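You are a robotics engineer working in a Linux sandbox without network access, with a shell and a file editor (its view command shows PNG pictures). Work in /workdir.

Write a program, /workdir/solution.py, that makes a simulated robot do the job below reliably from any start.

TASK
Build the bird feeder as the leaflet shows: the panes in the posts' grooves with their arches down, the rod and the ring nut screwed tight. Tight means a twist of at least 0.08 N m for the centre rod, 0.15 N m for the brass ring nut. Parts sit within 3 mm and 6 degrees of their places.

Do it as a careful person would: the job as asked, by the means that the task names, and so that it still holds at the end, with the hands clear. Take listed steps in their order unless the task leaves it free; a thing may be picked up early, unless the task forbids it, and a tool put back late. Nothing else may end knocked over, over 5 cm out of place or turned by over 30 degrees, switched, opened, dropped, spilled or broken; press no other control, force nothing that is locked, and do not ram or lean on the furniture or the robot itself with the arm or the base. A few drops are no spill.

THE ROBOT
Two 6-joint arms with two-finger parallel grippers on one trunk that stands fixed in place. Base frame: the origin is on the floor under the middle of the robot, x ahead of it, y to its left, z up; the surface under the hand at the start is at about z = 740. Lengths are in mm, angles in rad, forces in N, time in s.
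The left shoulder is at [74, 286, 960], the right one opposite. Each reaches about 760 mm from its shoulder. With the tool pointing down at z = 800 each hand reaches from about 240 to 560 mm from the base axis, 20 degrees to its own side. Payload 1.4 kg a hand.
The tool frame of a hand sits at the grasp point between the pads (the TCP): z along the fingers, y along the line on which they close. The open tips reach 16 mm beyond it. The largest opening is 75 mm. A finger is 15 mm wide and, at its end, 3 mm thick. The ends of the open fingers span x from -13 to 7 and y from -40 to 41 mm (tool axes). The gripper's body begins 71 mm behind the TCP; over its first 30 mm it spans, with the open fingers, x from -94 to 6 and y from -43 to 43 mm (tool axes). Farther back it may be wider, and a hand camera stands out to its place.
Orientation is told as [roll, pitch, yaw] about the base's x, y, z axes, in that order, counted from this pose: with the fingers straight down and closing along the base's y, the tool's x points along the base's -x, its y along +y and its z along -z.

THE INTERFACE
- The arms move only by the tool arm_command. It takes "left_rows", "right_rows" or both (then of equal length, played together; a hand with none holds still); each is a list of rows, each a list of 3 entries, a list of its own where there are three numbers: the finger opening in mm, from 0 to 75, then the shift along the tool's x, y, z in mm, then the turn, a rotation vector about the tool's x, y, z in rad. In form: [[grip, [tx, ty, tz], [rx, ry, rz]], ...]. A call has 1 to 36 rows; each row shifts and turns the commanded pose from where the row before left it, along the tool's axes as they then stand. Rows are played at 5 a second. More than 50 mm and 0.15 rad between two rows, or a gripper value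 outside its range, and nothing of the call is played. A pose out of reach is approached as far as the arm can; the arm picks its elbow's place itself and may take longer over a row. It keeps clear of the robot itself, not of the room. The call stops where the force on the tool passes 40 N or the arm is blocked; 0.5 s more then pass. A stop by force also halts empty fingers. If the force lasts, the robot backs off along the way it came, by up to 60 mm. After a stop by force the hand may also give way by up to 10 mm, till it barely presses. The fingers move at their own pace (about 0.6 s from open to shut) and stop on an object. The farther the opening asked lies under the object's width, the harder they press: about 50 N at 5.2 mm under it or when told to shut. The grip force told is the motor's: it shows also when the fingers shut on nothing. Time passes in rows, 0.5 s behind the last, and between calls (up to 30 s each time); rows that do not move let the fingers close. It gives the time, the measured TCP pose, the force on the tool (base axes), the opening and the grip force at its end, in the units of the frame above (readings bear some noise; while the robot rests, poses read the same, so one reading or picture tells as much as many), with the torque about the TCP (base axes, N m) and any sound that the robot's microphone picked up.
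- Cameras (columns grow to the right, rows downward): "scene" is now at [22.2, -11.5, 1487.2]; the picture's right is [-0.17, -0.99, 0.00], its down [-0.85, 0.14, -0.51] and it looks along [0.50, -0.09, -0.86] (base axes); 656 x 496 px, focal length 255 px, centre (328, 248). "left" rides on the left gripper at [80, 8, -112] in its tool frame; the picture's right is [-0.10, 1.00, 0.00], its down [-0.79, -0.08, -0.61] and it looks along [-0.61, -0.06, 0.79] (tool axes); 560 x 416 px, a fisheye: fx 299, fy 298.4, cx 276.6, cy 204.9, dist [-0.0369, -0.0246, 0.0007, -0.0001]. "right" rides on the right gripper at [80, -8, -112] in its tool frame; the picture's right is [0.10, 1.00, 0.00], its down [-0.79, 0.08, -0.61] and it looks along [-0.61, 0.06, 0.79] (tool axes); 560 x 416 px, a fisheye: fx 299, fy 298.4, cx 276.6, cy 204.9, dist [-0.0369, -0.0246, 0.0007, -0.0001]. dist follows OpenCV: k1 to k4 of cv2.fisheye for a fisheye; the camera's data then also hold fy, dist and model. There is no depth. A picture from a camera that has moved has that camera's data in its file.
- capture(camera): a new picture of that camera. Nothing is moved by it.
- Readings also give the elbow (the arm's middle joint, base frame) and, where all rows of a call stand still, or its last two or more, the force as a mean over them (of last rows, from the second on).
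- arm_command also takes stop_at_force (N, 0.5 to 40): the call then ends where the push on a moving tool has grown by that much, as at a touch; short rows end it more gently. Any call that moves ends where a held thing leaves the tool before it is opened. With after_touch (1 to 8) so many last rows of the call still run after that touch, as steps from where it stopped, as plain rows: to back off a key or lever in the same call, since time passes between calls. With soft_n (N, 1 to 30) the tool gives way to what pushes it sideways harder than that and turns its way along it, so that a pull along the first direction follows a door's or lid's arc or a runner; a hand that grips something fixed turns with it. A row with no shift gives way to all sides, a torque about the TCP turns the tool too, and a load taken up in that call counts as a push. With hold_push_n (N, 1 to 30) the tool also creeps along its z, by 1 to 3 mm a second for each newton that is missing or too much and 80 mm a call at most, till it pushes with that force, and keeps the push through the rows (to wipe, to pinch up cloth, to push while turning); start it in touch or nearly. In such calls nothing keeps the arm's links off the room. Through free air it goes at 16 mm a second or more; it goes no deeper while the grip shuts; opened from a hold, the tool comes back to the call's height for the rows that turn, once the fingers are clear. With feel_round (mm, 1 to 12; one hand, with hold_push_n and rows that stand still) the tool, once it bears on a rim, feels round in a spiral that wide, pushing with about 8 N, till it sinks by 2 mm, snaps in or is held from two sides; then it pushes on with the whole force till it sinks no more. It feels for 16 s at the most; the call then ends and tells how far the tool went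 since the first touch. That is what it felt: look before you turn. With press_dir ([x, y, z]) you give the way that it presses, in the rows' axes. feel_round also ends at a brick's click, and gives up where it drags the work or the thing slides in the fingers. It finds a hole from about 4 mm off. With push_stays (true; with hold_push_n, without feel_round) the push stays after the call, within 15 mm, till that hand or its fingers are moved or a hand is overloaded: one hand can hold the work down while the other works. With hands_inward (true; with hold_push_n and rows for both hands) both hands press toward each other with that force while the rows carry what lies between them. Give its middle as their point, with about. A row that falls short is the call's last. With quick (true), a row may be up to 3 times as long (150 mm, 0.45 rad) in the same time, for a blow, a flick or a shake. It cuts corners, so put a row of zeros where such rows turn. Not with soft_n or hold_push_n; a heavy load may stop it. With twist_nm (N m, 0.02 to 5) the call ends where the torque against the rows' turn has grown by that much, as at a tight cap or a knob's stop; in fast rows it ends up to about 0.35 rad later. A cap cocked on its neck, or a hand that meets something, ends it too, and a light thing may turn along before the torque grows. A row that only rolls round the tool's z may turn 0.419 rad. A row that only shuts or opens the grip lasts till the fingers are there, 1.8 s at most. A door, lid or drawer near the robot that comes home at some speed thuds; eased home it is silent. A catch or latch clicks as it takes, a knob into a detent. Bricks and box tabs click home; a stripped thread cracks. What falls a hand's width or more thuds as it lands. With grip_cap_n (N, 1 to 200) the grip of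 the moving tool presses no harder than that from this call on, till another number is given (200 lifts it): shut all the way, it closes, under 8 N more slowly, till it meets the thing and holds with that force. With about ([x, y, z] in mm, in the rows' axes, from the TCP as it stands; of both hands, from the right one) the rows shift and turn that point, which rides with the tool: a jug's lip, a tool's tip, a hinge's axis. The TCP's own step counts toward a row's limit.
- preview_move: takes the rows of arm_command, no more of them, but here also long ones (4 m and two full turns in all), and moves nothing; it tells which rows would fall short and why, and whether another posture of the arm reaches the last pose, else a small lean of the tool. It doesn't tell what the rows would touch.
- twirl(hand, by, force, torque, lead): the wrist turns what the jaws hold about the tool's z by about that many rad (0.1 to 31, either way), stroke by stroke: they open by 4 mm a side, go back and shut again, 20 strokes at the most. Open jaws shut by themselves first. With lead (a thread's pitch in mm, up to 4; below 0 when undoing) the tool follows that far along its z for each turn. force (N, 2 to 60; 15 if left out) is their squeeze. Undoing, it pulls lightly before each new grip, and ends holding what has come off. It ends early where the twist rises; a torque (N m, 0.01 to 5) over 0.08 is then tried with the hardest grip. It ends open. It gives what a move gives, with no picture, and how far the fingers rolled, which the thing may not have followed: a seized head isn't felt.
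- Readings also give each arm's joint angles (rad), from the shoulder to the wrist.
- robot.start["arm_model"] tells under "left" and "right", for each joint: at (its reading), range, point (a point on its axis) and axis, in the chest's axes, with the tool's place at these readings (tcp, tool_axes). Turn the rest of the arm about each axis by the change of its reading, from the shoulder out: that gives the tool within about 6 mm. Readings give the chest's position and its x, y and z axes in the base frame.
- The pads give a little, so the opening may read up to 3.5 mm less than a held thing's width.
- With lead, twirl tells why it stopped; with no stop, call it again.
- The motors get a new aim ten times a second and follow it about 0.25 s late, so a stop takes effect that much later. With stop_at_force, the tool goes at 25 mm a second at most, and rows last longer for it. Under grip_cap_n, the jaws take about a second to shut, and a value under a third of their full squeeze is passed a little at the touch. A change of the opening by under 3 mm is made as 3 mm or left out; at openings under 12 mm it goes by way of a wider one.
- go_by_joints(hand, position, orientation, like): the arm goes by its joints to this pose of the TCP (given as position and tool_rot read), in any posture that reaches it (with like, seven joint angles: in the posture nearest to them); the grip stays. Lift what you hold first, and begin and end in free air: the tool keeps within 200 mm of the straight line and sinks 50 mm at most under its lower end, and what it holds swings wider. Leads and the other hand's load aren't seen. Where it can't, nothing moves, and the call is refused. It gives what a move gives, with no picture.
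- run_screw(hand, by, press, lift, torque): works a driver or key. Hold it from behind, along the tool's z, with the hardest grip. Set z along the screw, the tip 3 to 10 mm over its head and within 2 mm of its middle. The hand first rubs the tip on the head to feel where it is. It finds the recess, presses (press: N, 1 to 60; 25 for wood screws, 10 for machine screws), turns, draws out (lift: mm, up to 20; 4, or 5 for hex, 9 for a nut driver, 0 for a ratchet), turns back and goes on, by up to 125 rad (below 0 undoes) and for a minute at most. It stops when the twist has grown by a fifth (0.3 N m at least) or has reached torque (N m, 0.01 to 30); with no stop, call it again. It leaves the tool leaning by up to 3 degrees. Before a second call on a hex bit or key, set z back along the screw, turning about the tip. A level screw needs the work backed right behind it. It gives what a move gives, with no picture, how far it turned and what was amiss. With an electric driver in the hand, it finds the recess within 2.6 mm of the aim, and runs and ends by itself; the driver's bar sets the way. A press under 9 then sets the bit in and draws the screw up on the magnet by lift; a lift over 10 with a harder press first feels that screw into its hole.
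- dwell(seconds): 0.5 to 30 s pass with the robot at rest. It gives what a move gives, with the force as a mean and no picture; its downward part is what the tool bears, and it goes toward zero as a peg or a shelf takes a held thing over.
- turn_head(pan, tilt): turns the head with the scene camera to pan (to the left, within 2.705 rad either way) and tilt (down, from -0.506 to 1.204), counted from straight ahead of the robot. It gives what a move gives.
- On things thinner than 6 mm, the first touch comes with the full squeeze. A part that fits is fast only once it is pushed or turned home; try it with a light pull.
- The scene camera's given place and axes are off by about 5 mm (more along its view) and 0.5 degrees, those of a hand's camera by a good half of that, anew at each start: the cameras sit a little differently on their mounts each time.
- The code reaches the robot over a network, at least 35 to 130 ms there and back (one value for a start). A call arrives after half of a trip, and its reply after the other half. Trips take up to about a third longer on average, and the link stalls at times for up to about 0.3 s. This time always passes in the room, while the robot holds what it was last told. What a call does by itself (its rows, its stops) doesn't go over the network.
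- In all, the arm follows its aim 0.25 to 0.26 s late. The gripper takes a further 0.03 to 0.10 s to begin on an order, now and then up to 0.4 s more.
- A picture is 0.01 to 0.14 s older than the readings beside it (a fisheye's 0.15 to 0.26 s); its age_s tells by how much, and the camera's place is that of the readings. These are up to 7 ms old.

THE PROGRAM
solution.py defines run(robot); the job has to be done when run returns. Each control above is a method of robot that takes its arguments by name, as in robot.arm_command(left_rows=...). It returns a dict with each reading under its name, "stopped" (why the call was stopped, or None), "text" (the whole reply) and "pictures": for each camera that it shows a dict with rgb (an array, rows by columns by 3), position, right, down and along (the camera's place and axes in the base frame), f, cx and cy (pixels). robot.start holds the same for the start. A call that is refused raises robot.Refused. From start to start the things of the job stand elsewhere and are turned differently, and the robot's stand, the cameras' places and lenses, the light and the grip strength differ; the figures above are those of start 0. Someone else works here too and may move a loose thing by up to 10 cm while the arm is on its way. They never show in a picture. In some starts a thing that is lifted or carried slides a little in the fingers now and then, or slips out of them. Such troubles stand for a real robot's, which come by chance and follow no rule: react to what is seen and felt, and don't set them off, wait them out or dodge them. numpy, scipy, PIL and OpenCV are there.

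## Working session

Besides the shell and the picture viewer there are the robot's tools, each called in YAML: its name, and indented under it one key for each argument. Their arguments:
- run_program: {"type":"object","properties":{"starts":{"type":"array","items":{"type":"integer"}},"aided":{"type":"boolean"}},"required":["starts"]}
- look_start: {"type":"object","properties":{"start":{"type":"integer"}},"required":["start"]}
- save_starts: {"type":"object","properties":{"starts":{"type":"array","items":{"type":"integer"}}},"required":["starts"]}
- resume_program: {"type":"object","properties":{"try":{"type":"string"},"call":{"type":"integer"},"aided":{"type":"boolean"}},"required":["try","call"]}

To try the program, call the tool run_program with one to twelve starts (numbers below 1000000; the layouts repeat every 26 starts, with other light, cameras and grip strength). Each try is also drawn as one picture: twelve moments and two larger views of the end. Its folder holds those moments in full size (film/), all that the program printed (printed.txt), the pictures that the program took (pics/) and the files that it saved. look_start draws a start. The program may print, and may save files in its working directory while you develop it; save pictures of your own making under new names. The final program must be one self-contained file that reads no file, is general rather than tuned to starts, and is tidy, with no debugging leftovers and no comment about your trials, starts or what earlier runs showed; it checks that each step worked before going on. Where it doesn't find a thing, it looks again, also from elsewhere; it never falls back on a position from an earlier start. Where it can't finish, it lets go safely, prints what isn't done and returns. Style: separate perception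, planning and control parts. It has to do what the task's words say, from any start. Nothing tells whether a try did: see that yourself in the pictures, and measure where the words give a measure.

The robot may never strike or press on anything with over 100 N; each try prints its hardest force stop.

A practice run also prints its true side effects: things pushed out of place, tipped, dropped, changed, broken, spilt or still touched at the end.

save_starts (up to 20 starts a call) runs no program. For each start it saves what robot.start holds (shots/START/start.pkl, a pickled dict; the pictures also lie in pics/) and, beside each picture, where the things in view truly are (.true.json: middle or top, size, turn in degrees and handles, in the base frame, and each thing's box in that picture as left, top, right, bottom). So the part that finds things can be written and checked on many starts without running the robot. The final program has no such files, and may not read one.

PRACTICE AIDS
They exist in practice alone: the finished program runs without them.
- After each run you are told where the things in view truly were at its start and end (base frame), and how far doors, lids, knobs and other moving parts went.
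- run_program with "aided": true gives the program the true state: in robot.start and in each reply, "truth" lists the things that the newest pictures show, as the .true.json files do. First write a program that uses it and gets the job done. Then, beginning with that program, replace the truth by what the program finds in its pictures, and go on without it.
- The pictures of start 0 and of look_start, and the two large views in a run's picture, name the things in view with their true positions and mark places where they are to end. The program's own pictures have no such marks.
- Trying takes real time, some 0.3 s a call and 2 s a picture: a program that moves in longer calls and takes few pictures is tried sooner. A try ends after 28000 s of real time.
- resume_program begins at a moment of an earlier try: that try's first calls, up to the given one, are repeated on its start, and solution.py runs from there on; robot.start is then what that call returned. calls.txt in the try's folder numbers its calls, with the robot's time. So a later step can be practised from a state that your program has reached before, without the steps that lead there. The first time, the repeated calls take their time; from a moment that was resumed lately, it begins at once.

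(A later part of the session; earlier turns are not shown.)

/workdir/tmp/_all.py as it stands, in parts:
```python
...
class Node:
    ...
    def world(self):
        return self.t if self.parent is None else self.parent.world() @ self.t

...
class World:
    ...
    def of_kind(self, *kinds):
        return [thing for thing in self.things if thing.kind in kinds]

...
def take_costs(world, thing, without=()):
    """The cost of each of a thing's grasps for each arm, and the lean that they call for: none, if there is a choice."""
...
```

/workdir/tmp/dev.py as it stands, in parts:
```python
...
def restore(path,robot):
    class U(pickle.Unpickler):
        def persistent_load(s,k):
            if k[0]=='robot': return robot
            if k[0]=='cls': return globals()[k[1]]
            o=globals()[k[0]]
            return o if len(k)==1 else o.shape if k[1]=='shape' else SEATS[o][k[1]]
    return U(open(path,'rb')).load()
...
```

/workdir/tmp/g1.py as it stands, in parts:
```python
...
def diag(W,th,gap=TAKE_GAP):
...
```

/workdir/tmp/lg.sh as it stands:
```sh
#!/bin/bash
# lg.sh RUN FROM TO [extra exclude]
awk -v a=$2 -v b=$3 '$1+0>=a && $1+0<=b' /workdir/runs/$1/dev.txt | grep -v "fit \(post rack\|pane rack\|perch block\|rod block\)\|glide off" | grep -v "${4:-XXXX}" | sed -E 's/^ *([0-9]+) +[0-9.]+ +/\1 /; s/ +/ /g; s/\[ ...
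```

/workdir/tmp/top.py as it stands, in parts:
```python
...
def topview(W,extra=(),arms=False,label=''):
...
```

run_program:
  starts: [12,8,11,15,16,19]

```text
start 12: the program ran to its end; ended at 2631 s after 1185 calls; force stops 12, the hardest at 40 N; side effects: none; picture: runs/031_start12/film.png
truly, at the start (base frame, mm): feeder base middle [540.0, 94.0, 759.0], turned -90.0 degrees; seed cone middle [306.0, -241.0, 759.0], turned 171.0 degrees; grooved post middle [466.0, -216.0, 806.0], turned 90.0 degrees; feeder pane middle [464.0, -314.0, 793.0], turned -90.0 degrees; green perch middle [369.0, -128.0, 745.0], turned -101.0 degrees; grooved post middle [512.0, -216.0, 806.0], turned 90.0 degrees; feeder pane middle [504.0, -314.0, 793.0], turned -90.0 degrees; green perch middle [663.0, 96.0, 745.0], turned 85.0 degrees; grooved post middle [558.0, -216.0, 806.0], turned 90.0 degrees; feeder pane middle [544.0, -314.0, 793.0], turned -90.0 degrees; green perch middle [556.0, -112.0, 764.0], turned -90.0 degrees; grooved post middle [604.0, -216.0, 806.0], turned 90.0 degrees; feeder pane middle [584.0, -314.0, 793.0], turned -90.0 degrees; green perch middle [751.0, -92.0, 745.0], turned 122.0 degrees; top frame middle [544.0, 310.0, 746.0], turned -93.0 degrees; blue water cup middle [728.0, 76.0, 757.0], turned 73.0 degrees
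truly, at the end (base frame, mm): feeder base middle [336.0, -8.0, 759.0], turned -91.0 degrees; seed cone middle [303.0, -242.0, 759.0], turned 173.0 degrees; grooved post middle [244.0, -241.0, 748.0], turned 27.0 degrees; feeder pane middle [303.0, 556.0, 741.0], turned 67.0 degrees; green perch middle [374.0, -319.0, 745.0], turned 18.0 degrees; grooved post middle [334.0, 300.0, 748.0], turned 20.0 degrees; feeder pane middle [557.0, -115.0, 758.0], turned 68.0 degrees; green perch middle [663.0, 96.0, 745.0], turned 85.0 degrees; grooved post middle [558.0, -216.0, 806.0], turned 87.0 degrees; feeder pane middle [371.0, -178.0, 741.0], turned -179.0 degrees; green perch middle [634.0, -215.0, 745.0], turned -109.0 degrees; grooved post middle [604.0, -216.0, 806.0], turned 90.0 degrees; feeder pane middle [549.0, 95.0, 741.0], turned 97.0 degrees; green perch middle [277.0, 441.0, 745.0], turned -175.0 degrees; top frame middle [545.0, 247.0, 746.0], turned -119.0 degrees; blue water cup middle [728.0, 76.0, 757.0], turned 73.0 degrees
Trying again: the right arm stopped: stopped in row 4 (right hand): the force on the tool passed its limit at 40 N (the readings are from after the stop); the commanded pose is now the measured one
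Trying again: the right arm stopped: stopped in row 6 (right hand): the force on the tool passed its limit at 40 N (the readings are from after the stop); the commanded pose is now the measured one
Trying again: the right arm stopped: stopped in row 6 (right hand): the force on the tool passed its limit at 40 N (the readings are from after the stop); the commanded pose is now the measured one
rod:ok1@65 post:ok1@135 post:ok1@209 pane:ok5@289 pane:FAIL@455(the fingers shut to 0 mm on the pane) pane:FAIL@598(the right arm stopped: stopped in row 1 (right hand): the force on the tool passed its limit at 40 N (the readings are from after the stop); the commanded pose is now the measured one) pane:FAIL@712(the right arm stopped: stopped in row 5 (right hand): the force on the tool passed its limit at 40 N (the readings are from after the stop); the commanded pose is now the measured one) perch:ok3@771 perch:ok1@938 washer:ok1@1015 frame:ok1@1091 rod:ok1@1140
calls 1185 sim 2631 wait 3596 cpu 344

start 8: the program ran to its end; ended at 2644 s after 1235 calls; force stops 0; side effects: none; picture: runs/031_start8/film.png
truly, at the start (base frame, mm): feeder base middle [431.0, -68.0, 759.0], turned -174.0 degrees; seed cone middle [316.0, -578.0, 759.0], turned 11.0 degrees; grooved post middle [416.0, -366.0, 806.0], turned 90.0 degrees; feeder pane middle [414.0, -464.0, 793.0], turned -90.0 degrees; green perch middle [421.0, -262.0, 764.0], turned -90.0 degrees; grooved post middle [462.0, -366.0, 806.0], turned 90.0 degrees; feeder pane middle [454.0, -464.0, 793.0], turned -90.0 degrees; green perch middle [324.0, -437.0, 745.0], turned 32.0 degrees; grooved post middle [508.0, -366.0, 806.0], turned 90.0 degrees; feeder pane middle [494.0, -464.0,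 793.0], turned -90.0 degrees; green perch middle [650.0, -188.0, 745.0], turned 35.0 degrees; grooved post middle [554.0, -366.0, 806.0], turned 90.0 degrees; feeder pane middle [534.0, -464.0, 793.0], turned -90.0 degrees; green perch middle [342.0, -283.0, 745.0], turned 105.0 degrees; top frame middle [463.0, 133.0, 746.0], turned -75.0 degrees; blue water cup middle [570.0, 254.0, 757.0], turned 99.0 degrees
truly, at the end (base frame, mm): feeder base middle [326.0, -3.0, 759.0], turned -179.0 degrees; seed cone middle [316.0, -578.0, 759.0], turned 11.0 degrees; grooved post middle [272.0, 184.0, 748.0], turned -26.0 degrees; feeder pane middle [291.0, -321.0, 741.0], turned 177.0 degrees; green perch middle [406.0, -260.0, 762.0], turned -113.0 degrees; grooved post middle [587.0, 12.0, 748.0], turned -153.0 degrees; feeder pane middle [680.0, -464.0, 741.0], turned 29.0 degrees; green perch middle [563.0, 429.0, 745.0], turned 111.0 degrees; grooved post middle [566.0, -403.0, 748.0], turned 93.0 degrees; feeder pane middle [207.0, -528.0, 741.0], turned 132.0 degrees; green perch middle [650.0, -188.0, 745.0], turned 35.0 degrees; grooved post middle [567.0, -366.0, 806.0], turned 90.0 degrees; feeder pane middle [274.0, 339.0, 741.0], turned -150.0 degrees; green perch middle [262.0, 458.0, 745.0], turned 53.0 degrees; top frame middle [354.0, 15.0, 781.0], turned -169.0 degrees; blue water cup middle [570.0, 254.0, 757.0], turned 99.0 degrees
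rod:FAIL@48(the rod is out of reach) post:ok1@94 post:ok1@167 pane:ok2@233 pane:FAIL@319(the fingers shut to 0 mm on the pane) pane:FAIL@436(the fingers shut to 0 mm on the pane) pane:ok3@632 perch:ok1@729 perch:ok1@784 washer:ok1@853 frame:FAIL@912(no frame is to be found) rod:FAIL@1234(the rod is out of reach)
calls 1235 sim 2644 wait 3498 cpu 420

start 11: the program ran to its end; ended at 2067 s after 889 calls; force stops 0; side effects: none; picture: runs/031_start11/film.png
truly, at the start (base frame, mm): feeder base middle [462.0, 135.0, 759.0], turned 89.0 degrees; seed cone middle [310.0, -275.0, 759.0], turned -149.0 degrees; grooved post middle [416.0, -166.0, 806.0], turned 90.0 degrees; feeder pane middle [414.0, -264.0, 793.0], turned -90.0 degrees; green perch middle [325.0, -97.0, 745.0], turned 138.0 degrees; grooved post middle [462.0, -166.0, 806.0], turned 90.0 degrees; feeder pane middle [454.0, -264.0, 793.0], turned -90.0 degrees; green perch middle [506.0, -397.0, 745.0], turned 122.0 degrees; grooved post middle [508.0, -166.0, 806.0], turned 90.0 degrees; feeder pane middle [494.0, -264.0, 793.0], turned -90.0 degrees; green perch middle [307.0, 180.0, 745.0], turned -71.0 degrees; grooved post middle [554.0, -166.0, 806.0], turned 90.0 degrees; feeder pane middle [534.0, -264.0, 793.0], turned -90.0 degrees; green perch middle [691.0, -139.0, 745.0], turned 9.0 degrees; top frame middle [366.0, 375.0, 746.0], turned -31.0 degrees; blue water cup middle [582.0, 399.0, 757.0], turned -151.0 degrees
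truly, at the end (base frame, mm): feeder base middle [332.0, 127.0, 759.0], turned 89.0 degrees; seed cone middle [310.0, -275.0, 759.0], turned -149.0 degrees; grooved post middle [498.0, 162.0, 748.0], turned -177.0 degrees; feeder pane middle [552.0, 153.0, 750.0], turned 81.0 degrees; green perch middle [324.0, -105.0, 745.0], turned 158.0 degrees; grooved post middle [221.0, 364.0, 748.0], turned -164.0 degrees; feeder pane middle [226.0, 581.0, 741.0], turned -109.0 degrees; green perch middle [506.0, -397.0, 745.0], turned 122.0 degrees; grooved post middle [508.0, -166.0, 806.0], turned 90.0 degrees; feeder pane middle [371.0, -175.0, 752.0], turned 32.0 degrees; green perch middle [214.0, -271.0, 745.0], turned 117.0 degrees; grooved post middle [554.0, -166.0, 806.0], turned 90.0 degrees; feeder pane middle [456.0, -602.0, 741.0], turned -63.0 degrees; green perch middle [466.0, 461.0, 745.0], turned 165.0 degrees; top frame middle [361.0, 382.0, 746.0], turned -38.0 degrees; blue water cup middle [582.0, 399.0, 757.0], turned -151.0 degrees
rod:FAIL@51(the rod is out of reach) post:ok1@138 post:ok1@192 pane:ok2@255 pane:ok1@349 pane:FAIL@417(the fingers shut to 0 mm on the pane) pane:FAIL@564(the pane is out of reach) perch:ok1@668 perch:ok1@713 washer:ok2@779 frame:ok1@842 rod:FAIL@888(the rod is out of reach)
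calls 889 sim 2067 wait 2761 cpu 377

start 15: the program ran to its end; ended at 1671 s after 759 calls; force stops 0; side effects: none; picture: runs/031_start15/film.png
truly, at the start (base frame, mm): feeder base middle [362.0, 118.0, 759.0], turned 176.0 degrees; seed cone middle [583.0, -448.0, 759.0], turned -180.0 degrees; grooved post middle [416.0, -216.0, 806.0], turned 90.0 degrees; feeder pane middle [414.0, -314.0, 793.0], turned -90.0 degrees; green perch middle [261.0, -230.0, 745.0], turned 132.0 degrees; grooved post middle [462.0, -216.0, 806.0], turned 90.0 degrees; feeder pane middle [454.0, -314.0, 793.0], turned -90.0 degrees; green perch middle [463.0, -112.0, 764.0], turned -90.0 degrees; grooved post middle [508.0, -216.0, 806.0], turned 90.0 degrees; feeder pane middle [494.0, -314.0, 793.0], turned -90.0 degrees; green perch middle [640.0, -65.0, 745.0], turned -42.0 degrees; grooved post middle [554.0, -216.0, 806.0], turned 90.0 degrees; feeder pane middle [534.0, -314.0, 793.0], turned -90.0 degrees; green perch middle [619.0, -363.0, 745.0], turned -2.0 degrees; top frame middle [507.0, 346.0, 746.0], turned 16.0 degrees; blue water cup middle [531.0, 144.0, 757.0], turned 99.0 degrees
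truly, at the end (base frame, mm): feeder base middle [319.0, 50.0, 759.0], turned 179.0 degrees; seed cone middle [583.0, -448.0, 759.0], turned -180.0 degrees; grooved post middle [265.0, 277.0, 748.0], turned -179.0 degrees; feeder pane middle [251.0, -296.0, 741.0], turned 145.0 degrees; green perch middle [289.0, -127.0, 745.0], turned -158.0 degrees; grooved post middle [439.0, 251.0, 748.0], turned -173.0 degrees; feeder pane middle [350.0, 244.0, 741.0], turned -3.0 degrees; green perch middle [353.0, 385.0, 745.0], turned 26.0 degrees; grooved post middle [508.0, -216.0, 806.0], turned 90.0 degrees; feeder pane middle [178.0, 592.0, 741.0], turned -102.0 degrees; green perch middle [640.0, -65.0, 745.0], turned -42.0 degrees; grooved post middle [554.0, -216.0, 806.0], turned 90.0 degrees; feeder pane middle [224.0, 465.0, 741.0], turned 31.0 degrees; green perch middle [619.0, -363.0, 745.0], turned -2.0 degrees; top frame middle [529.0, 335.0, 746.0], turned 27.0 degrees; blue water cup middle [531.0, 144.0, 757.0], turned 99.0 degrees
Trying again: the left arm stopped: stopped in row 34 (left hand): the held thing left the tool; the commanded pose is now the measured one
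rod:FAIL@37(the rod is out of reach) post:ok1@58 post:ok1@120 pane:ok1@199 pane:ok4@248 pane:ok3@357 pane:ok1@450 perch:ok3@504 perch:ok1@596 washer:ok1@643 frame:ok1@711 rod:FAIL@758(the rod is out of reach)
calls 759 sim 1671 wait 2410 cpu 357

start 16: the program ran to its end; ended at 1856 s after 829 calls; force stops 0; side effects: none; picture: runs/031_start16/film.png
truly, at the start (base frame, mm): feeder base middle [415.0, 93.0, 759.0], turned 99.0 degrees; seed cone middle [563.0, -501.0, 759.0], turned -2.0 degrees; grooved post middle [416.0, -216.0, 806.0], turned 90.0 degrees; feeder pane middle [414.0, -314.0, 793.0], turned -90.0 degrees; green perch middle [627.0, -402.0, 745.0], turned 10.0 degrees; grooved post middle [462.0, -216.0, 806.0], turned 90.0 degrees; feeder pane middle [454.0, -314.0, 793.0], turned -90.0 degrees; green perch middle [281.0, -266.0, 745.0], turned -150.0 degrees; grooved post middle [508.0, -216.0, 806.0], turned 90.0 degrees; feeder pane middle [494.0, -314.0, 793.0], turned -90.0 degrees; green perch middle [237.0, -16.0, 745.0], turned -75.0 degrees; grooved post middle [554.0, -216.0, 806.0], turned 90.0 degrees; feeder pane middle [534.0, -314.0, 793.0], turned -90.0 degrees; green perch middle [618.0, -33.0, 745.0], turned 77.0 degrees; top frame middle [399.0, 350.0, 746.0], turned 147.0 degrees; blue water cup middle [554.0, 322.0, 757.0], turned 132.0 degrees
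truly, at the end (base frame, mm): feeder base middle [333.0, 79.0, 759.0], turned 90.0 degrees; seed cone middle [563.0, -501.0, 759.0], turned -2.0 degrees; grooved post middle [230.0, -158.0, 748.0], turned 149.0 degrees; feeder pane middle [555.0, 505.0, 741.0], turned -23.0 degrees; green perch middle [627.0, -402.0, 745.0], turned 10.0 degrees; grooved post middle [357.0, -348.0, 748.0], turned -10.0 degrees; feeder pane middle [262.0, 411.0, 741.0], turned 30.0 degrees; green perch middle [209.0, 281.0, 745.0], turned -4.0 degrees; grooved post middle [589.0, -247.0, 748.0], turned 98.0 degrees; feeder pane middle [238.0, 537.0, 741.0], turned 31.0 degrees; green perch middle [246.0, -356.0, 745.0], turned 85.0 degrees; grooved post middle [638.0, -220.0, 748.0], turned -89.0 degrees; feeder pane middle [529.0, 54.0, 741.0], turned -13.0 degrees; green perch middle [618.0, -33.0, 745.0], turned 77.0 degrees; top frame middle [402.0, 334.0, 746.0], turned 142.0 degrees; blue water cup middle [554.0, 322.0, 757.0], turned 132.0 degrees
rod:ok1@63 post:ok1@99 post:ok1@173 pane:ok3@241 pane:ok1@321 pane:ok3@402 pane:ok1@509 perch:ok1@562 perch:ok1@630 washer:ok1@685 frame:ok1@743 rod:ok2@790
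calls 829 sim 1856 wait 2676 cpu 223

start 19: the program ran to its end; ended at 1762 s after 806 calls; force stops 0; side effects: none; picture: runs/031_start19/film.png
truly, at the start (base frame, mm): feeder base middle [495.0, -11.0, 759.0], turned -91.0 degrees; seed cone middle [296.0, -425.0, 759.0], turned 66.0 degrees; grooved post middle [416.0, -316.0, 806.0], turned 90.0 degrees; feeder pane middle [414.0, -414.0, 793.0], turned -90.0 degrees; green perch middle [688.0, -473.0, 745.0], turned 31.0 degrees; grooved post middle [462.0, -316.0, 806.0], turned 90.0 degrees; feeder pane middle [454.0, -414.0, 793.0], turned -90.0 degrees; green perch middle [659.0, -302.0, 745.0], turned -23.0 degrees; grooved post middle [508.0, -316.0, 806.0], turned 90.0 degrees; feeder pane middle [494.0, -414.0, 793.0], turned -90.0 degrees; green perch middle [304.0, 2.0, 745.0], turned -124.0 degrees; grooved post middle [554.0, -316.0, 806.0], turned 90.0 degrees; feeder pane middle [534.0, -414.0, 793.0], turned -90.0 degrees; green perch middle [669.0, -127.0, 745.0], turned 115.0 degrees; top frame middle [421.0, 226.0, 746.0], turned -116.0 degrees; blue water cup middle [648.0, 6.0, 757.0], turned -49.0 degrees
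truly, at the end (base frame, mm): feeder base middle [344.0, 0.0, 759.0], turned -91.0 degrees; seed cone middle [293.0, -426.0, 759.0], turned 66.0 degrees; grooved post middle [275.0, 415.0, 748.0], turned 147.0 degrees; feeder pane middle [514.0, -54.0, 741.0], turned 1.0 degrees; green perch middle [688.0, -473.0, 745.0], turned 31.0 degrees; grooved post middle [259.0, 298.0, 748.0], turned -177.0 degrees; feeder pane middle [583.0, 386.0, 748.0], turned -75.0 degrees; green perch middle [502.0, 78.0, 745.0], turned -98.0 degrees; grooved post middle [575.0, -387.0, 748.0], turned 35.0 degrees; feeder pane middle [182.0, 515.0, 741.0], turned -126.0 degrees; green perch middle [320.0, 316.0, 745.0], turned 92.0 degrees; grooved post middle [680.0, -244.0, 748.0], turned 139.0 degrees; feeder pane middle [273.0, -256.0, 741.0], turned 172.0 degrees; green perch middle [666.0, -117.0, 745.0], turned 112.0 degrees; top frame middle [436.0, 240.0, 746.0], turned -85.0 degrees; blue water cup middle [648.0, 6.0, 757.0], turned -49.0 degrees
rod:ok1@76 post:ok1@121 post:ok1@186 pane:ok1@251 pane:ok1@310 pane:ok3@363 pane:ok1@460 perch:ok1@513 perch:ok1@580 washer:ok1@636 frame:ok1@680 rod:FAIL@713(the fingers shut to 0 mm on the rod)
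calls 806 sim 1762 wait 2619 cpu 209
```

```bash
cd /workdir/tmp; cat ev.sh; sh ev.sh 031_start12 455 598 | cut -c1-150 | head -70
```

```text
#!/bin/bash
# ev.sh RUN FROM TO: events only
awk -v a=$2 -v b=$3 '$1+0>=a && $1+0<=b' /workdir/runs/$1/dev.txt | grep "DROP\|LIKELY\| take \|grip (0\|TROUBLE\|hand_over\|rake \|CHECK\|CYCLE\|review\|put_down\| find \|approach$\|search" | grep -v File | sed -E 's/^ *([0-9]+) +[0-9.]+ +/\1 /; s/ +/ /g; s/\[ /[/g; s/\.( |\])/\1/g; s/ F .*//; s/hand_over ([a-z]+) \[[^]]*\]/hand_over \1/; s/grip \(0,[0-9.]+\)/shut/' | cut -c1-110
455 CYCLE pane
455 find pane
459 LIKELY pane 2 shots share 0.69 merit 116 lead 80 [303 559 747] [0 -1 -0.02]
465 LIKELY pane 5 shots share 0.60 merit 191 lead 150 [303 560 745] [-0.02 1 0.01]
465 take right[2 -0 101]z[-0.3 0 -0.96] pane
471 shut right tcp[504 -309.1 842.5] gap2.2
474 DROP pane [453 -190 809]
475 find pane
479 LIKELY pane 2 shots share 0.90 merit 197 lead 74 [481 -85 770] [-0.11 -0.98 -0.15]
485 LIKELY pane 5 shots share 0.87 merit 435 lead 172 [481 -85 770] [-0.11 -0.98 -0.14]
485 review
499 take right[28 -11 -3]z[0 0.83 0.56] pane
504 shut right tcp[461.3 -139.7 787.6] gap0.0
506 TROUBLE the fingers shut to 0 mm on the pane
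506 find pane right
512 find pane
516 LIKELY pane 2 shots share 0.84 merit 181 lead 81 [483 -85 771] [0 0.97 -0.24]
522 LIKELY pane 5 shots share 0.85 merit 427 lead 191 [483 -85 771] [-0 0.97 -0.24]
522 take right[-28 9 -5]z[0 -0.62 0.78] pane
527 shut right tcp[463.2 -139.8 792.1] gap0.0
529 TROUBLE the fingers shut to 0 mm on the pane
529 find pane
533 LIKELY pane 2 shots share 0.82 merit 166 lead 66 [505 -88 759] [-0 1 -0.01]
539 LIKELY pane 5 shots share 0.84 merit 376 lead 170 [505 -88 759] [0 -1 0]
539 take right[28 -18 0]z[0 0.83 0.56] pane
544 shut right tcp[466 -126.6 776.3] gap0.0
546 TROUBLE the fingers shut to 0 mm on the pane
546 find pane
550 LIKELY pane 2 shots share 0.77 merit 124 lead 67 [504 -76 760] [-0.04 1 -0.01]
556 LIKELY pane 5 shots share 0.80 merit 336 lead 171 [504 -76 760] [-0.03 1 -0.01]
556 take right[-28 17 -2]z[0 -0.73 0.68] pane
561 shut right tcp[464 -115.8 773.6] gap0.0
563 TROUBLE the fingers shut to 0 mm on the pane
563 find pane
567 LIKELY pane 2 shots share 0.76 merit 113 lead 50 [529 -92 761] [-0.04 1 0.02]
573 LIKELY pane 5 shots share 0.79 merit 281 lead 107 [530 -91 760] [0.03 -1 -0 ]
573 take right[28 -17 -2]z[0 0.73 0.68] pane
578 shut right tcp[472.4 -101.6 773.5] gap0.0
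580 TROUBLE the fingers shut to 0 mm on the pane
580 find pane
584 LIKELY pane 2 shots share 0.81 merit 139 lead 50 [539 -98 760] [0.03 -1 -0 ]
590 LIKELY pane 5 shots share 0.83 merit 321 lead 113 [540 -97 760] [-0.02 1 -0.01]
590 take left[-28 18 0]z[0 -0.83 0.56] pane
596 shut left tcp[484.3 -102.3 774.5] gap0.0
598 TROUBLE the fingers shut to 0 mm on the pane
598 CHECKPOINT cycle
598 CYCLE pane
598 find pane
```

```bash
cd /workdir/tmp; for a in "8 48 94" "11 51 138" "15 37 58"; do set -- $a; echo "== $1"; sh ev.sh 031_start$1 $2 $3 | cut -c1-150 | uniq -f2 | head -24; done
```

```text
== 8
48 CHECKPOINT step
48 CYCLE rod
48 find rod right
51 take right[-2 1 149]z[0.17 -0.1 -0.98] rod
56 shut right tcp[419.7 -558.1 893.4] gap12.9
59 DROP rod [458 -333 846]
60 find rod
64 LIKELY rod 2 shots share 0.70 merit 106 lead 74 [396 -445 753] [-0.96 -0.25 -0.09]
70 LIKELY rod 5 shots share 0.59 merit 161 lead 19 [397 -446 749] [-0.24 -0.97 -0.07]
76 LIKELY rod 8 shots share 0.59 merit 250 lead 23 [396 -433 746] [-0.16 -0.99 0 ]
77 shut right tcp[418.4 -453.1 917.2] gap0.0
84 find rod
88 LIKELY rod 2 shots share 0.69 merit 91 lead 17 [395 -435 756] [0.78 0.63 0.07]
94 LIKELY rod 5 shots share 0.69 merit 187 lead 46 [398 -436 751] [0.88 0.48 0.01]
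94 TROUBLE the rod is out of reach
94 CHECKPOINT cycle
94 CYCLE post
94 take right[-2 0 86]z[0 0 -1] post
== 11
51 CHECKPOINT step
51 CYCLE rod
51 find rod right
54 take right[-1 3 149]z[0.28 -0.49 -0.83] rod
59 shut right tcp[422.6 -357.1 893.9] gap12.9
62 DROP rod [431 -223 858]
63 find rod
67 LIKELY rod 2 shots share 0.45 merit -55 lead 2 [411 -298 791] [0.89 -0.2 -0.41]
73 LIKELY rod 5 shots share 0.43 merit -91 lead 56 [406 -344 878] [0.04 -0.01 -1 ]
73 take left[12 -3 83]z[-0.95 0.26 -0.17] rod
77 TROUBLE the rod wasn't seen in front of the fingers
77 find rod left
88 LIKELY rod 2 shots share 0.39 merit -78 lead 7 [410 -345 873] [0.06 0.06 -1 ]
94 LIKELY rod 5 shots share 0.36 merit -127 lead 2 [423 -322 786] [-0.01 1 -0.01]
100 LIKELY rod 8 shots share 0.35 merit -167 lead 3 [421 -289 779] [0.26 0.96 0.04]
100 TROUBLE the rod isn't where it was
100 search (rod)
104 find rod
108 LIKELY rod 2 shots share 0.35 merit -119 lead 43 [815 -553 747] [0.01 1 -0 ]
114 LIKELY rod 5 shots share 0.31 merit -71 lead 10 [475 -341 829] [0.29 -0.04 0.96]
114 LIKELY rod 5 shots share 0.36 merit -59 lead 9 [474 -340 829] [-0.27 0.14 0.95]
114 TROUBLE the rod isn't where it was
114 search (rod)
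117 find rod
== 15
37 CHECKPOINT step
37 CYCLE rod
37 find rod right
39 take right[-2 1 149]z[0.17 -0.1 -0.98] rod
44 shut right tcp[420.3 -409.7 893.8] gap12.9
47 DROP rod [436 -179 831]
48 find rod
52 LIKELY rod 2 shots share 0.66 merit 84 lead 19 [439 -256 757] [-0.99 0.04 -0.1 ]
58 LIKELY rod 5 shots share 0.63 merit 151 lead 45 [440 -256 751] [-0.14 -0.99 -0.04]
58 TROUBLE the rod is out of reach
58 CHECKPOINT cycle
58 CYCLE post
58 take right[-2 0 86]z[0 0 -1] post
```

```bash
cd /workdir/tmp; cat > g8.py <<'E'
from g1 import *
from top import topview
def W_(p,run='031'):
    job=restore(run+'_start'+p)
    for t in job.world.things: t.shape=t.kind.shape
    return job.world
if __name__=='__main__':
  ims=[]
  for p in sys.argv[2:]:
    W=W_(p); ims.append(topview(W,label=p)[130:,380:])
    for t in W.of_kind(globals()[sys.argv[1]]):
        if t.parent is None and not np.isfinite(take_costs(W,t)[0]).any(): diag(W,t)
  ims+=[ims[0]*0]*(-len(ims)%3)
  cv2.imwrite('o.png',np.vstack([np.hstack(ims[i:i+3]) for i in range(0,len(ims),3)]))
E
OMP_NUM_THREADS=1 python3 g8.py ROD 8/cp0094.pkl 11/cp0138.pkl 15/cp0058.pkl; python3 - <<'E'
import cv2,numpy as np
a=cv2.imread('o.png'); ims=[cv2.imread(f'../runs/031_start{s}/dv/lost{n:04d}.jpg')[:363,:1089] for s,n in ((8,94),(11,73),(15,58))]
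w=max(a.shape[1],1089); pad=lambda i: np.pad(i,((0,0),(0,w-i.shape[1]),(0,0)))
cv2.imwrite('o.png',np.vstack([pad(a)]+[pad(i) for i in ims]))
E
```

```text
rod [ 397.9 -435.6  751.2] [0.88 0.48 0.01] depth 28
  left unreachable -0.08
  right 344 [11. -0. 88.] [ 0.45 -0.35 -0.82] [-4.6 10.  -4.6] -12.9 pane rack part3
  right 344 [  2.   1. 148.] [-0.02  0.04 -1.  ] [-5.1 -1.8 -2.5] -5.1 pane part0
  right 344 [  2.   1. 148.] [ 0.24  0.04 -0.97] [-6.6  0.9 -4.2] -5.3 pane part2
rod [430.4 149.6 751.2] [0.   1.   0.02] depth 44
  left 360 [ 0. 12. 43.] [-0.    0.04 -1.  ] [-10.9   0.5  21.5] -10.9 base part2
  left 360 [ 0. 12. 46.] [-0.   -0.15 -0.99] [-11.   -0.6  20.8] -11.0 base part2
  left 360 [ 0. 12. 83.] [-0.    0.04 -1.  ] [-11.2   1.1  22.1] -11.2 base part2
  right 27 [ 6. 10. 83.] [ 0.5   0.04 -0.87] [-13.7   3.6   7.3] -13.7 base part2
  right 27 [ 9.  9. 43.] [ 0.71  0.03 -0.71] [-13.8  -3.6  13.4] -13.8 base part2
  right 27 [ 9.  9. 83.] [ 0.71  0.03 -0.71] [-13.8  -3.    9.8] -13.8 base part2
rod [ 440.2 -256.1  751.2] [-0.14 -0.99 -0.04] depth 28
  left 273 [  6. -10.  48.] [ 0.56 -0.53 -0.64] [-7.3 -9.1 -7.3] -11.0 post part3
  left 273 [ 5. -9. 90.] [ 0.71 -0.45 -0.54] [-8.4 -8.5 -9.5] -9.5 post part2
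  left 273 [ 8. -8. 86.] [ 0.37 -0.75 -0.55] [-9.6 -8.7 -9.6] -9.6 post part3
  right 219 [  6. -11.  83.] [ 0.19 -0.61 -0.77] [-8.2 -7.9 -8.2] -8.2 post part2
  right 219 [ -1.  -2. 148.] [ 0.01  0.12 -0.99] [-8.6 -3.9 -4. ] -8.6 pane rack part3
  right 219 [  6. -10.  48.] [ 0.56 -0.53 -0.64] [-7.4 -9.1 -7.4] -10.7 post part3
```

View /workdir/tmp/o.png

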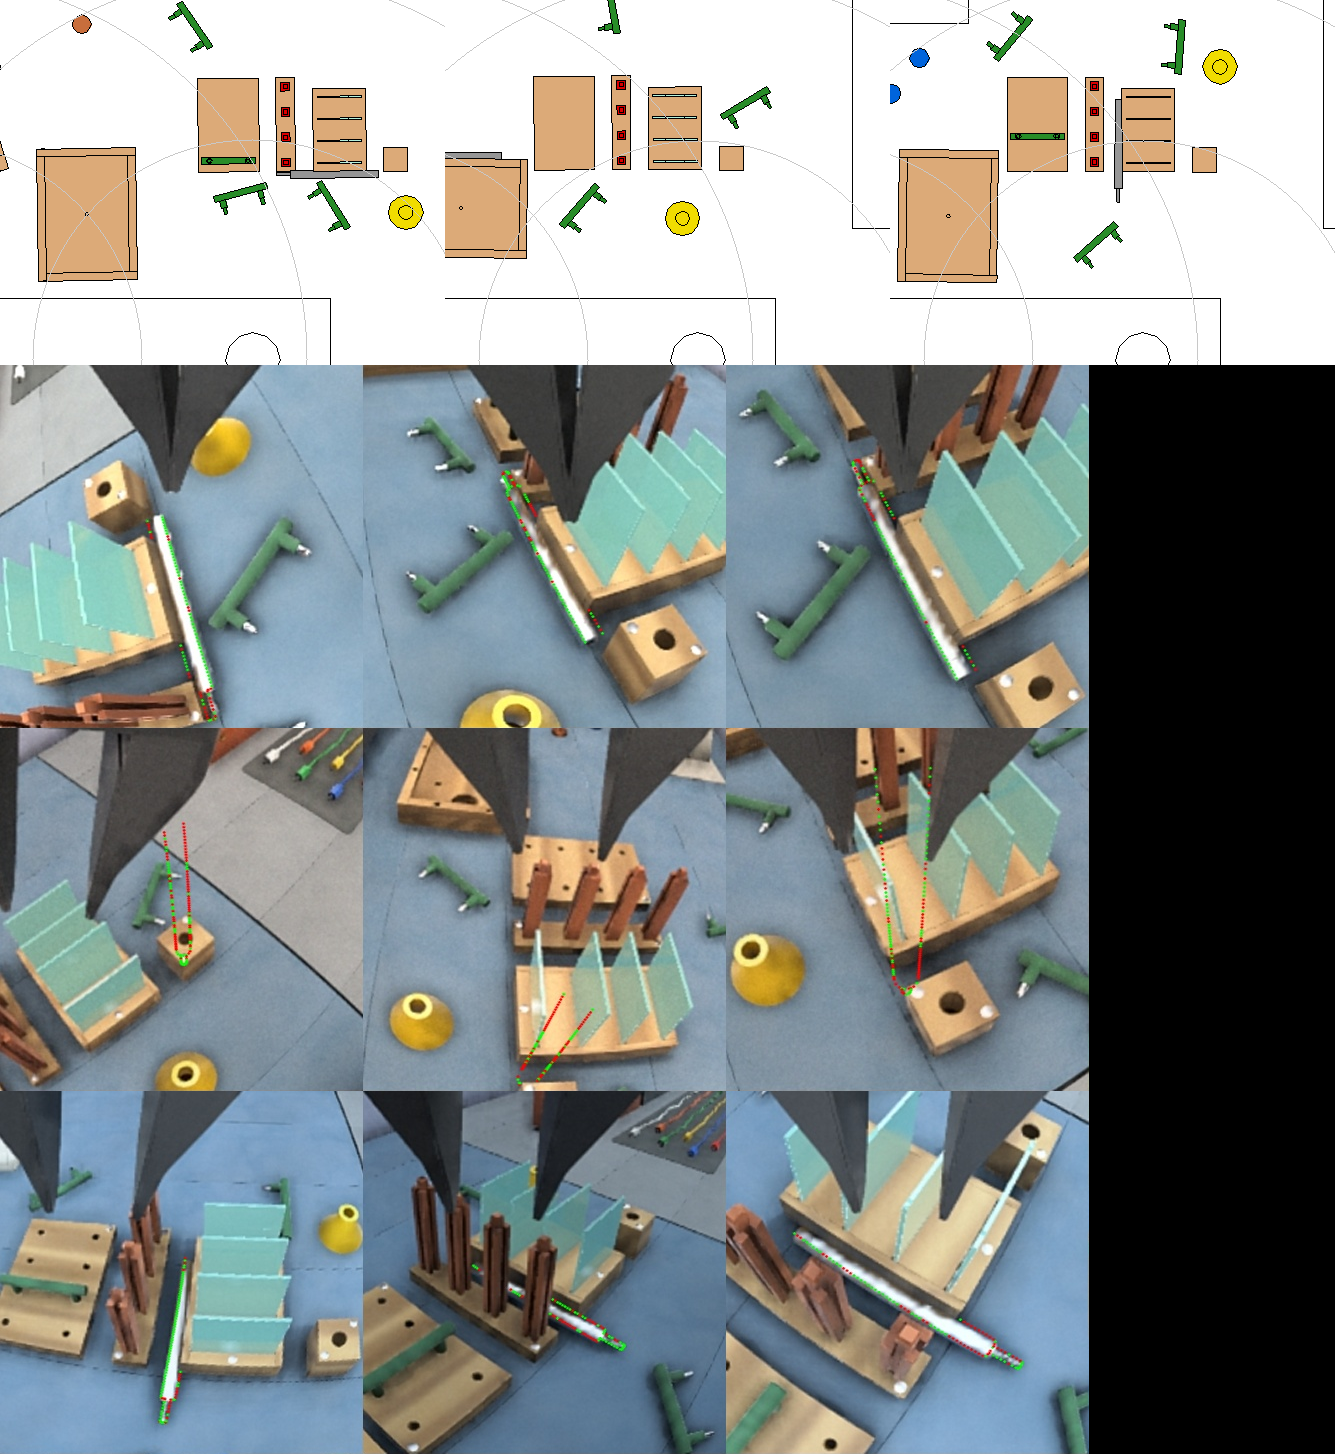

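```bash
cd /workdir/tmp; sh ev.sh 031_start12 598 775 | cut -c1-150 | grep -v "2 shots\|find pane" | head -50; sh lg.sh 031_start12 539 546 | cut -c1-150
```

```text
598 TROUBLE the fingers shut to 0 mm on the pane
598 CHECKPOINT cycle
598 CYCLE pane
609 LIKELY pane 5 shots share 0.81 merit 334 lead 174 [558 -111 760] [0.02 -1 -0.01]
609 take right[2 -0 101]z[-0.3 0 -0.96] pane
614 shut right tcp[543 -308.4 845.5] gap2.0
617 DROP pane [464 -202 806]
628 LIKELY pane 5 shots share 0.84 merit 385 lead 154 [405 -186 742] [0 -1 0]
628 take right[-28 -18 4]z[0 0.96 0.3 ] pane
633 shut right tcp[386.6 -234.2 760.8] gap0.0
635 TROUBLE the fingers shut to 0 mm on the pane
637 take right[28 -18 4]z[0 0.96 0.3 ] pane
642 shut right tcp[413.1 -228.8 758.2] gap0.0
644 TROUBLE the fingers shut to 0 mm on the pane
654 LIKELY pane 5 shots share 0.72 merit 283 lead 150 [379 -184 742] [-0.01 -1 -0 ]
654 take right[28 -18 2]z[0 0.9 0.43] pane
661 TROUBLE the right arm stopped: stopped in row 1 (right hand): the force on the tool passed its limit at 40
671 LIKELY pane 5 shots share 0.84 merit 399 lead 168 [380 -180 742] [0.02 1 -0 ]
671 take right[-28 18 4]z[0 -0.96 0.3 ] pane
676 shut right tcp[414.1 -221.6 758.3] gap0.0
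678 TROUBLE the fingers shut to 0 mm on the pane
688 LIKELY pane 5 shots share 0.80 merit 343 lead 154 [372 -180 742] [-0.02 -1 -0 ]
688 take right[28 -18 4]z[0 0.96 0.3 ] pane
693 shut right tcp[407.2 -222.9 759.7] gap0.0
695 TROUBLE the fingers shut to 0 mm on the pane
705 LIKELY pane 5 shots share 0.77 merit 292 lead 137 [369 -176 742] [-0.02 -1 0.01]
705 take right[28 -18 2]z[0 0.9 0.43] pane
712 TROUBLE the right arm stopped: stopped in row 1 (right hand): the force on the tool passed its limit at 40
712 CHECKPOINT cycle
712 CYCLE pane
722 LIKELY pane 5 shots share 0.72 merit 276 lead 138 [373 -175 742] [0.01 1 0 ]
722 take right[31 -0 65]z[-0.36 0 -0.93] pane
728 shut right tcp[582.6 -279.6 809.5] gap2.8
732 DROP pane [585 -309 793]
743 LIKELY pane 5 shots share 0.87 merit 293 lead 194 [584 -310 793] [0.01 -0.05 1 ]
743 take right[31 -0 65]z[-0.36 0 -0.93] pane
749 shut right tcp[582.3 -279.9 809.4] gap3.4
762 CHECKPOINT cycle
762 put_down right [604.8 187.7 744.9]
763 TROUBLE the right arm stopped: stopped in row 4 (right hand): the force on the tool passed its limit at 40
763 put_down right [585.4 166.7 744.9]
765 TROUBLE the right arm stopped: stopped in row 6 (right hand): the force on the tool passed its limit at 40
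765 put_down right [619.1 148.8 744.9]
766 TROUBLE the right arm stopped: stopped in row 6 (right hand): the force on the tool passed its limit at 40
766 put_down right [585.3 115.8 744.9]
771 CYCLE perch
539 fit base R n63 sh0.90/0.89 su2 d[0.5 0.7 0.2][0 1 1]
539 LIKELY pane 5 shots share 0.84 merit 376 lead 170 [505 -88 759] [0 -1 0]
539 bring pane ([0 45 25])
539 take right[28 -18 0]z[0 0.83 0.56] pane
539 close_on right[28 -18 0]z[0 0.83 0.56] pane
541 fit base R n149 sh0.86/0.80 su3 d[-0.6 -0.4 -0.1][-1 -2 -2]
541 fit pane R n79 sh0.92/0.90 su0 d[0.3 0.1 -0.9][3 3 3]
544 grip (0,200.00) right tcp[466 -126.6 776.3] gap0.0 F 41.5 M 0.03 0.01 spring -0.02
544 let_go right 24.00
545 grip (32.00) right tcp[466.3 -126.5 775.5] gap31.9 F 0.0 M 0.01 0.03 spring -0.02
546 TROUBLE the fingers shut to 0 mm on the pane
546 AGAIN the fingers shut to 0 mm on the pane
546 find pane
546 track_down pane
```

```bash
cd /workdir/tmp; for a in "8 319 632" "11 417 668"; do set -- $a; echo "== $1"; sh ev.sh 031_start$1 $2 $3 | cut -c1-150 | grep -v "2 shots\|find pane\|TROUBLE the fingers"| uniq -f1 | head -64; done
```

```text
== 8
319 CYCLE pane
331 LIKELY pane 5 shots share 0.56 merit 126 lead 127 [297 -316 745] [0.12 -0.99 0 ]
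331 take right[5 -0 101]z[-0.56 0 -0.83] pane
336 shut right tcp[457.9 -450.3 844 ] gap1.9
339 DROP pane [457 -182 803]
350 LIKELY pane 5 shots share 0.40 merit -17 lead 6 [540 -396 769] [-0.48 -0.86 -0.14]
356 LIKELY pane 8 shots share 0.81 merit 207 lead 125 [536 -396 776] [-0.87 0.49 0 ]
356 take right[-28 16 -5]z[0 -0.62 0.78] pane
361 shut right tcp[482.3 -399.1 806.9] gap0.0
365 take right[-28 17 9]z[-0 -0.73 -0.68] pane
367 TROUBLE the pane wasn't seen in front of the fingers
377 LIKELY pane 5 shots share 0.89 merit 393 lead 173 [631 -433 753] [0.23 0.97 -0.03]
377 take right[28 18 4]z[0 -0.96 0.3 ] pane
383 shut right tcp[596.6 -403.4 781.9] gap0.0
395 LIKELY pane 5 shots share 0.86 merit 397 lead 174 [647 -416 753] [0 -0.98 -0.22]
395 take right[28 -11 -3]z[0 0.83 0.56] pane
400 shut right tcp[594.9 -434.7 775.5] gap0.0
412 LIKELY pane 5 shots share 0.88 merit 446 lead 182 [670 -439 743] [0.02 -1 -0.01]
412 take right[-28 -17 -2]z[0 0.73 0.68] pane
417 shut right tcp[657.5 -382.6 755.8] gap0.0
429 LIKELY pane 5 shots share 0.74 merit 333 lead 154 [680 -455 743] [-0.02 1 -0.01]
429 take right[28 17 -2]z[0 -0.73 0.68] pane
434 shut right tcp[676.4 -397.4 757.8] gap0.0
436 CHECKPOINT cycle
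436 CYCLE pane
446 LIKELY pane 5 shots share 0.91 merit 442 lead 174 [684 -456 743] [0.02 -1 -0.02]
446 take right[5 -0 101]z[-0.56 0 -0.83] pane
451 shut right tcp[501.3 -451.4 845.8] gap1.9
454 DROP pane [434 -436 815]
465 LIKELY pane 5 shots share 0.89 merit 349 lead 160 [509 -359 758] [0 1 0.01]
475 LIKELY pane 5 shots share 0.87 merit 345 lead 175 [509 -359 758] [0 1 0.01]
476 shut right tcp[481.6 -357.2 822.5] gap0.0
493 LIKELY pane 5 shots share 0.73 merit 242 lead 106 [436 -360 757] [0 -1 0]
494 shut right tcp[427.6 -378.2 819.4] gap0.0
511 LIKELY pane 5 shots share 0.84 merit 335 lead 144 [436 -360 757] [-0 -1 0]
512 shut right tcp[444.5 -296.2 865.7] gap0.0
529 LIKELY pane 5 shots share 0.82 merit 323 lead 140 [436 -360 757] [0 -1 0]
529 take right[-31 -17 8]z[0.25 0.73 -0.63] pane
534 shut right tcp[407.5 -400.5 771 ] gap23.9
535 TROUBLE the right arm stopped: stopped in row 4 (right hand): the held thing left the tool; the commanded 
545 LIKELY pane 5 shots share 0.77 merit 302 lead 112 [445 -357 758] [0 -1 0.02]
545 take right[-27 -20 6]z[-0.08 1 0.04] pane
550 shut right tcp[417.3 -400.3 773.3] gap0.0
568 LIKELY pane 5 shots share 0.80 merit 340 lead 145 [445 -354 758] [-0 -1 0.02]
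568 take right[-27 -17 7]z[-0.1 0.99 0.05] pane
573 shut right tcp[423.8 -400.1 770.5] gap0.0
585 LIKELY pane 5 shots share 0.83 merit 350 lead 181 [444 -360 757] [-0 -1 0]
585 take right[-30 -17 13]z[0.18 0.6 -0.78] pane
590 shut right tcp[400.6 -395.3 766.5] gap0.0
602 LIKELY pane 5 shots share 0.73 merit 265 lead 108 [435 -344 758] [-0 -1 0.02]
602 take right[-28 -17 4]z[0 0.99 -0.15] pane
607 shut right tcp[404.3 -388.5 770 ] gap24.3
609 hand_over right left[-2 0 101]z[0.3 0 -0.96]
615 shut left tcp[498 -34.4 962.2] gap0.0
617 hand_over right left[-2 0 101]z[0.3 0 -0.96]
624 shut left tcp[439.5 -119.6 910.8] gap0.0
626 CHECKPOINT cycle
626 put_down right [244.7 -488.5 748.5]
632 CYCLE pane
== 11
417 CYCLE pane
427 LIKELY pane 5 shots share 0.47 merit 86 lead 106 [228 585 745] [0.02 -1 0.01]
427 take right[-5 0 101]z[0.56 0 -0.83] pane
433 shut right tcp[498.5 -261.2 844.3] gap2.3
436 DROP pane [374 46 825]
449 LIKELY pane 5 shots share 0.66 merit 199 lead 71 [381 -155 754] [0.19 0.98 -0.11]
449 review
463 take left[-28 17 -2]z[0 -0.73 0.68] pane
469 shut left tcp[356.3 -101.2 766.5] gap0.0
488 LIKELY pane 5 shots share 0.56 merit 138 lead 38 [387 -165 754] [0.28 0.96 -0.02]
488 take right[28 17 0]z[-0 -0.9 0.43] pane
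493 shut right tcp[387.3 -113.1 776.1] gap0.0
505 LIKELY pane 5 shots share 0.65 merit 230 lead 110 [383 -165 753] [0.29 0.96 0 ]
505 take right[28 17 0]z[-0 -0.9 0.43] pane
510 shut right tcp[385.9 -111.5 774 ] gap23.2
511 TROUBLE the right arm stopped: stopped in row 3 (right hand): the held thing left the tool; the commanded 
521 LIKELY pane 5 shots share 0.66 merit 244 lead 117 [384 -164 753] [-0.21 -0.98 0.06]
521 take right[-28 -17 0]z[0 0.9 0.43] pane
526 shut right tcp[386.7 -109.9 771.5] gap22.0
527 TROUBLE the right arm stopped: stopped in row 3 (right hand): the held thing left the tool; the commanded 
537 LIKELY pane 5 shots share 0.59 merit 171 lead 94 [383 -168 753] [-0.28 -0.96 0 ]
537 take left[-28 -18 0]z[0 0.83 0.56] pane
545 TROUBLE the left arm stopped: stopped in row 1 (left hand): the held thing left the tool; the commanded po
556 LIKELY pane 5 shots share 0.61 merit 188 lead 78 [380 -168 753] [-0.28 -0.96 -0 ]
556 take left[-28 -17 -2]z[0 0.73 0.68] pane
562 shut left tcp[372.8 -112 772.2] gap0.0
564 CHECKPOINT cycle
564 CYCLE pane
575 LIKELY pane 5 shots share 0.57 merit 164 lead 97 [377 -170 752] [-0.26 -0.96 -0 ]
575 take right[-4 0 101]z[0.43 0 -0.9 ] pane
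580 shut right tcp[536.4 -260.5 845.3] gap2.3
584 DROP pane [506 -137 914]
595 LIKELY pane 5 shots share 0.73 merit 271 lead 119 [386 -421 742] [-0.02 1 -0.01]
595 take right[-28 18 5]z[0 -0.99 0.15] pane
600 shut right tcp[331.9 -414 755.5] gap0.0
618 LIKELY pane 5 shots share 0.74 merit 233 lead 140 [463 -596 744] [0.02 -1 0.01]
628 LIKELY pane 5 shots share 0.83 merit 339 lead 160 [464 -598 743] [0.02 -1 -0.01]
628 TROUBLE the pane is out of reach
638 LIKELY pane 5 shots share 0.82 merit 333 lead 216 [464 -597 743] [0.01 -1 0 ]
638 TROUBLE the pane is out of reach
648 LIKELY pane 5 shots share 0.77 merit 288 lead 175 [464 -598 743] [0.01 -1 0.01]
648 TROUBLE the pane is out of reach
658 LIKELY pane 5 shots share 0.79 merit 294 lead 166 [464 -597 744] [0.02 -1 0.01]
658 TROUBLE the pane is out of reach
668 LIKELY pane 5 shots share 0.77 merit 282 lead 157 [464 -598 743] [0.02 -1 0 ]
668 TROUBLE the pane is out of reach
668 CHECKPOINT cycle
668 CYCLE perch
668 find perch right
```

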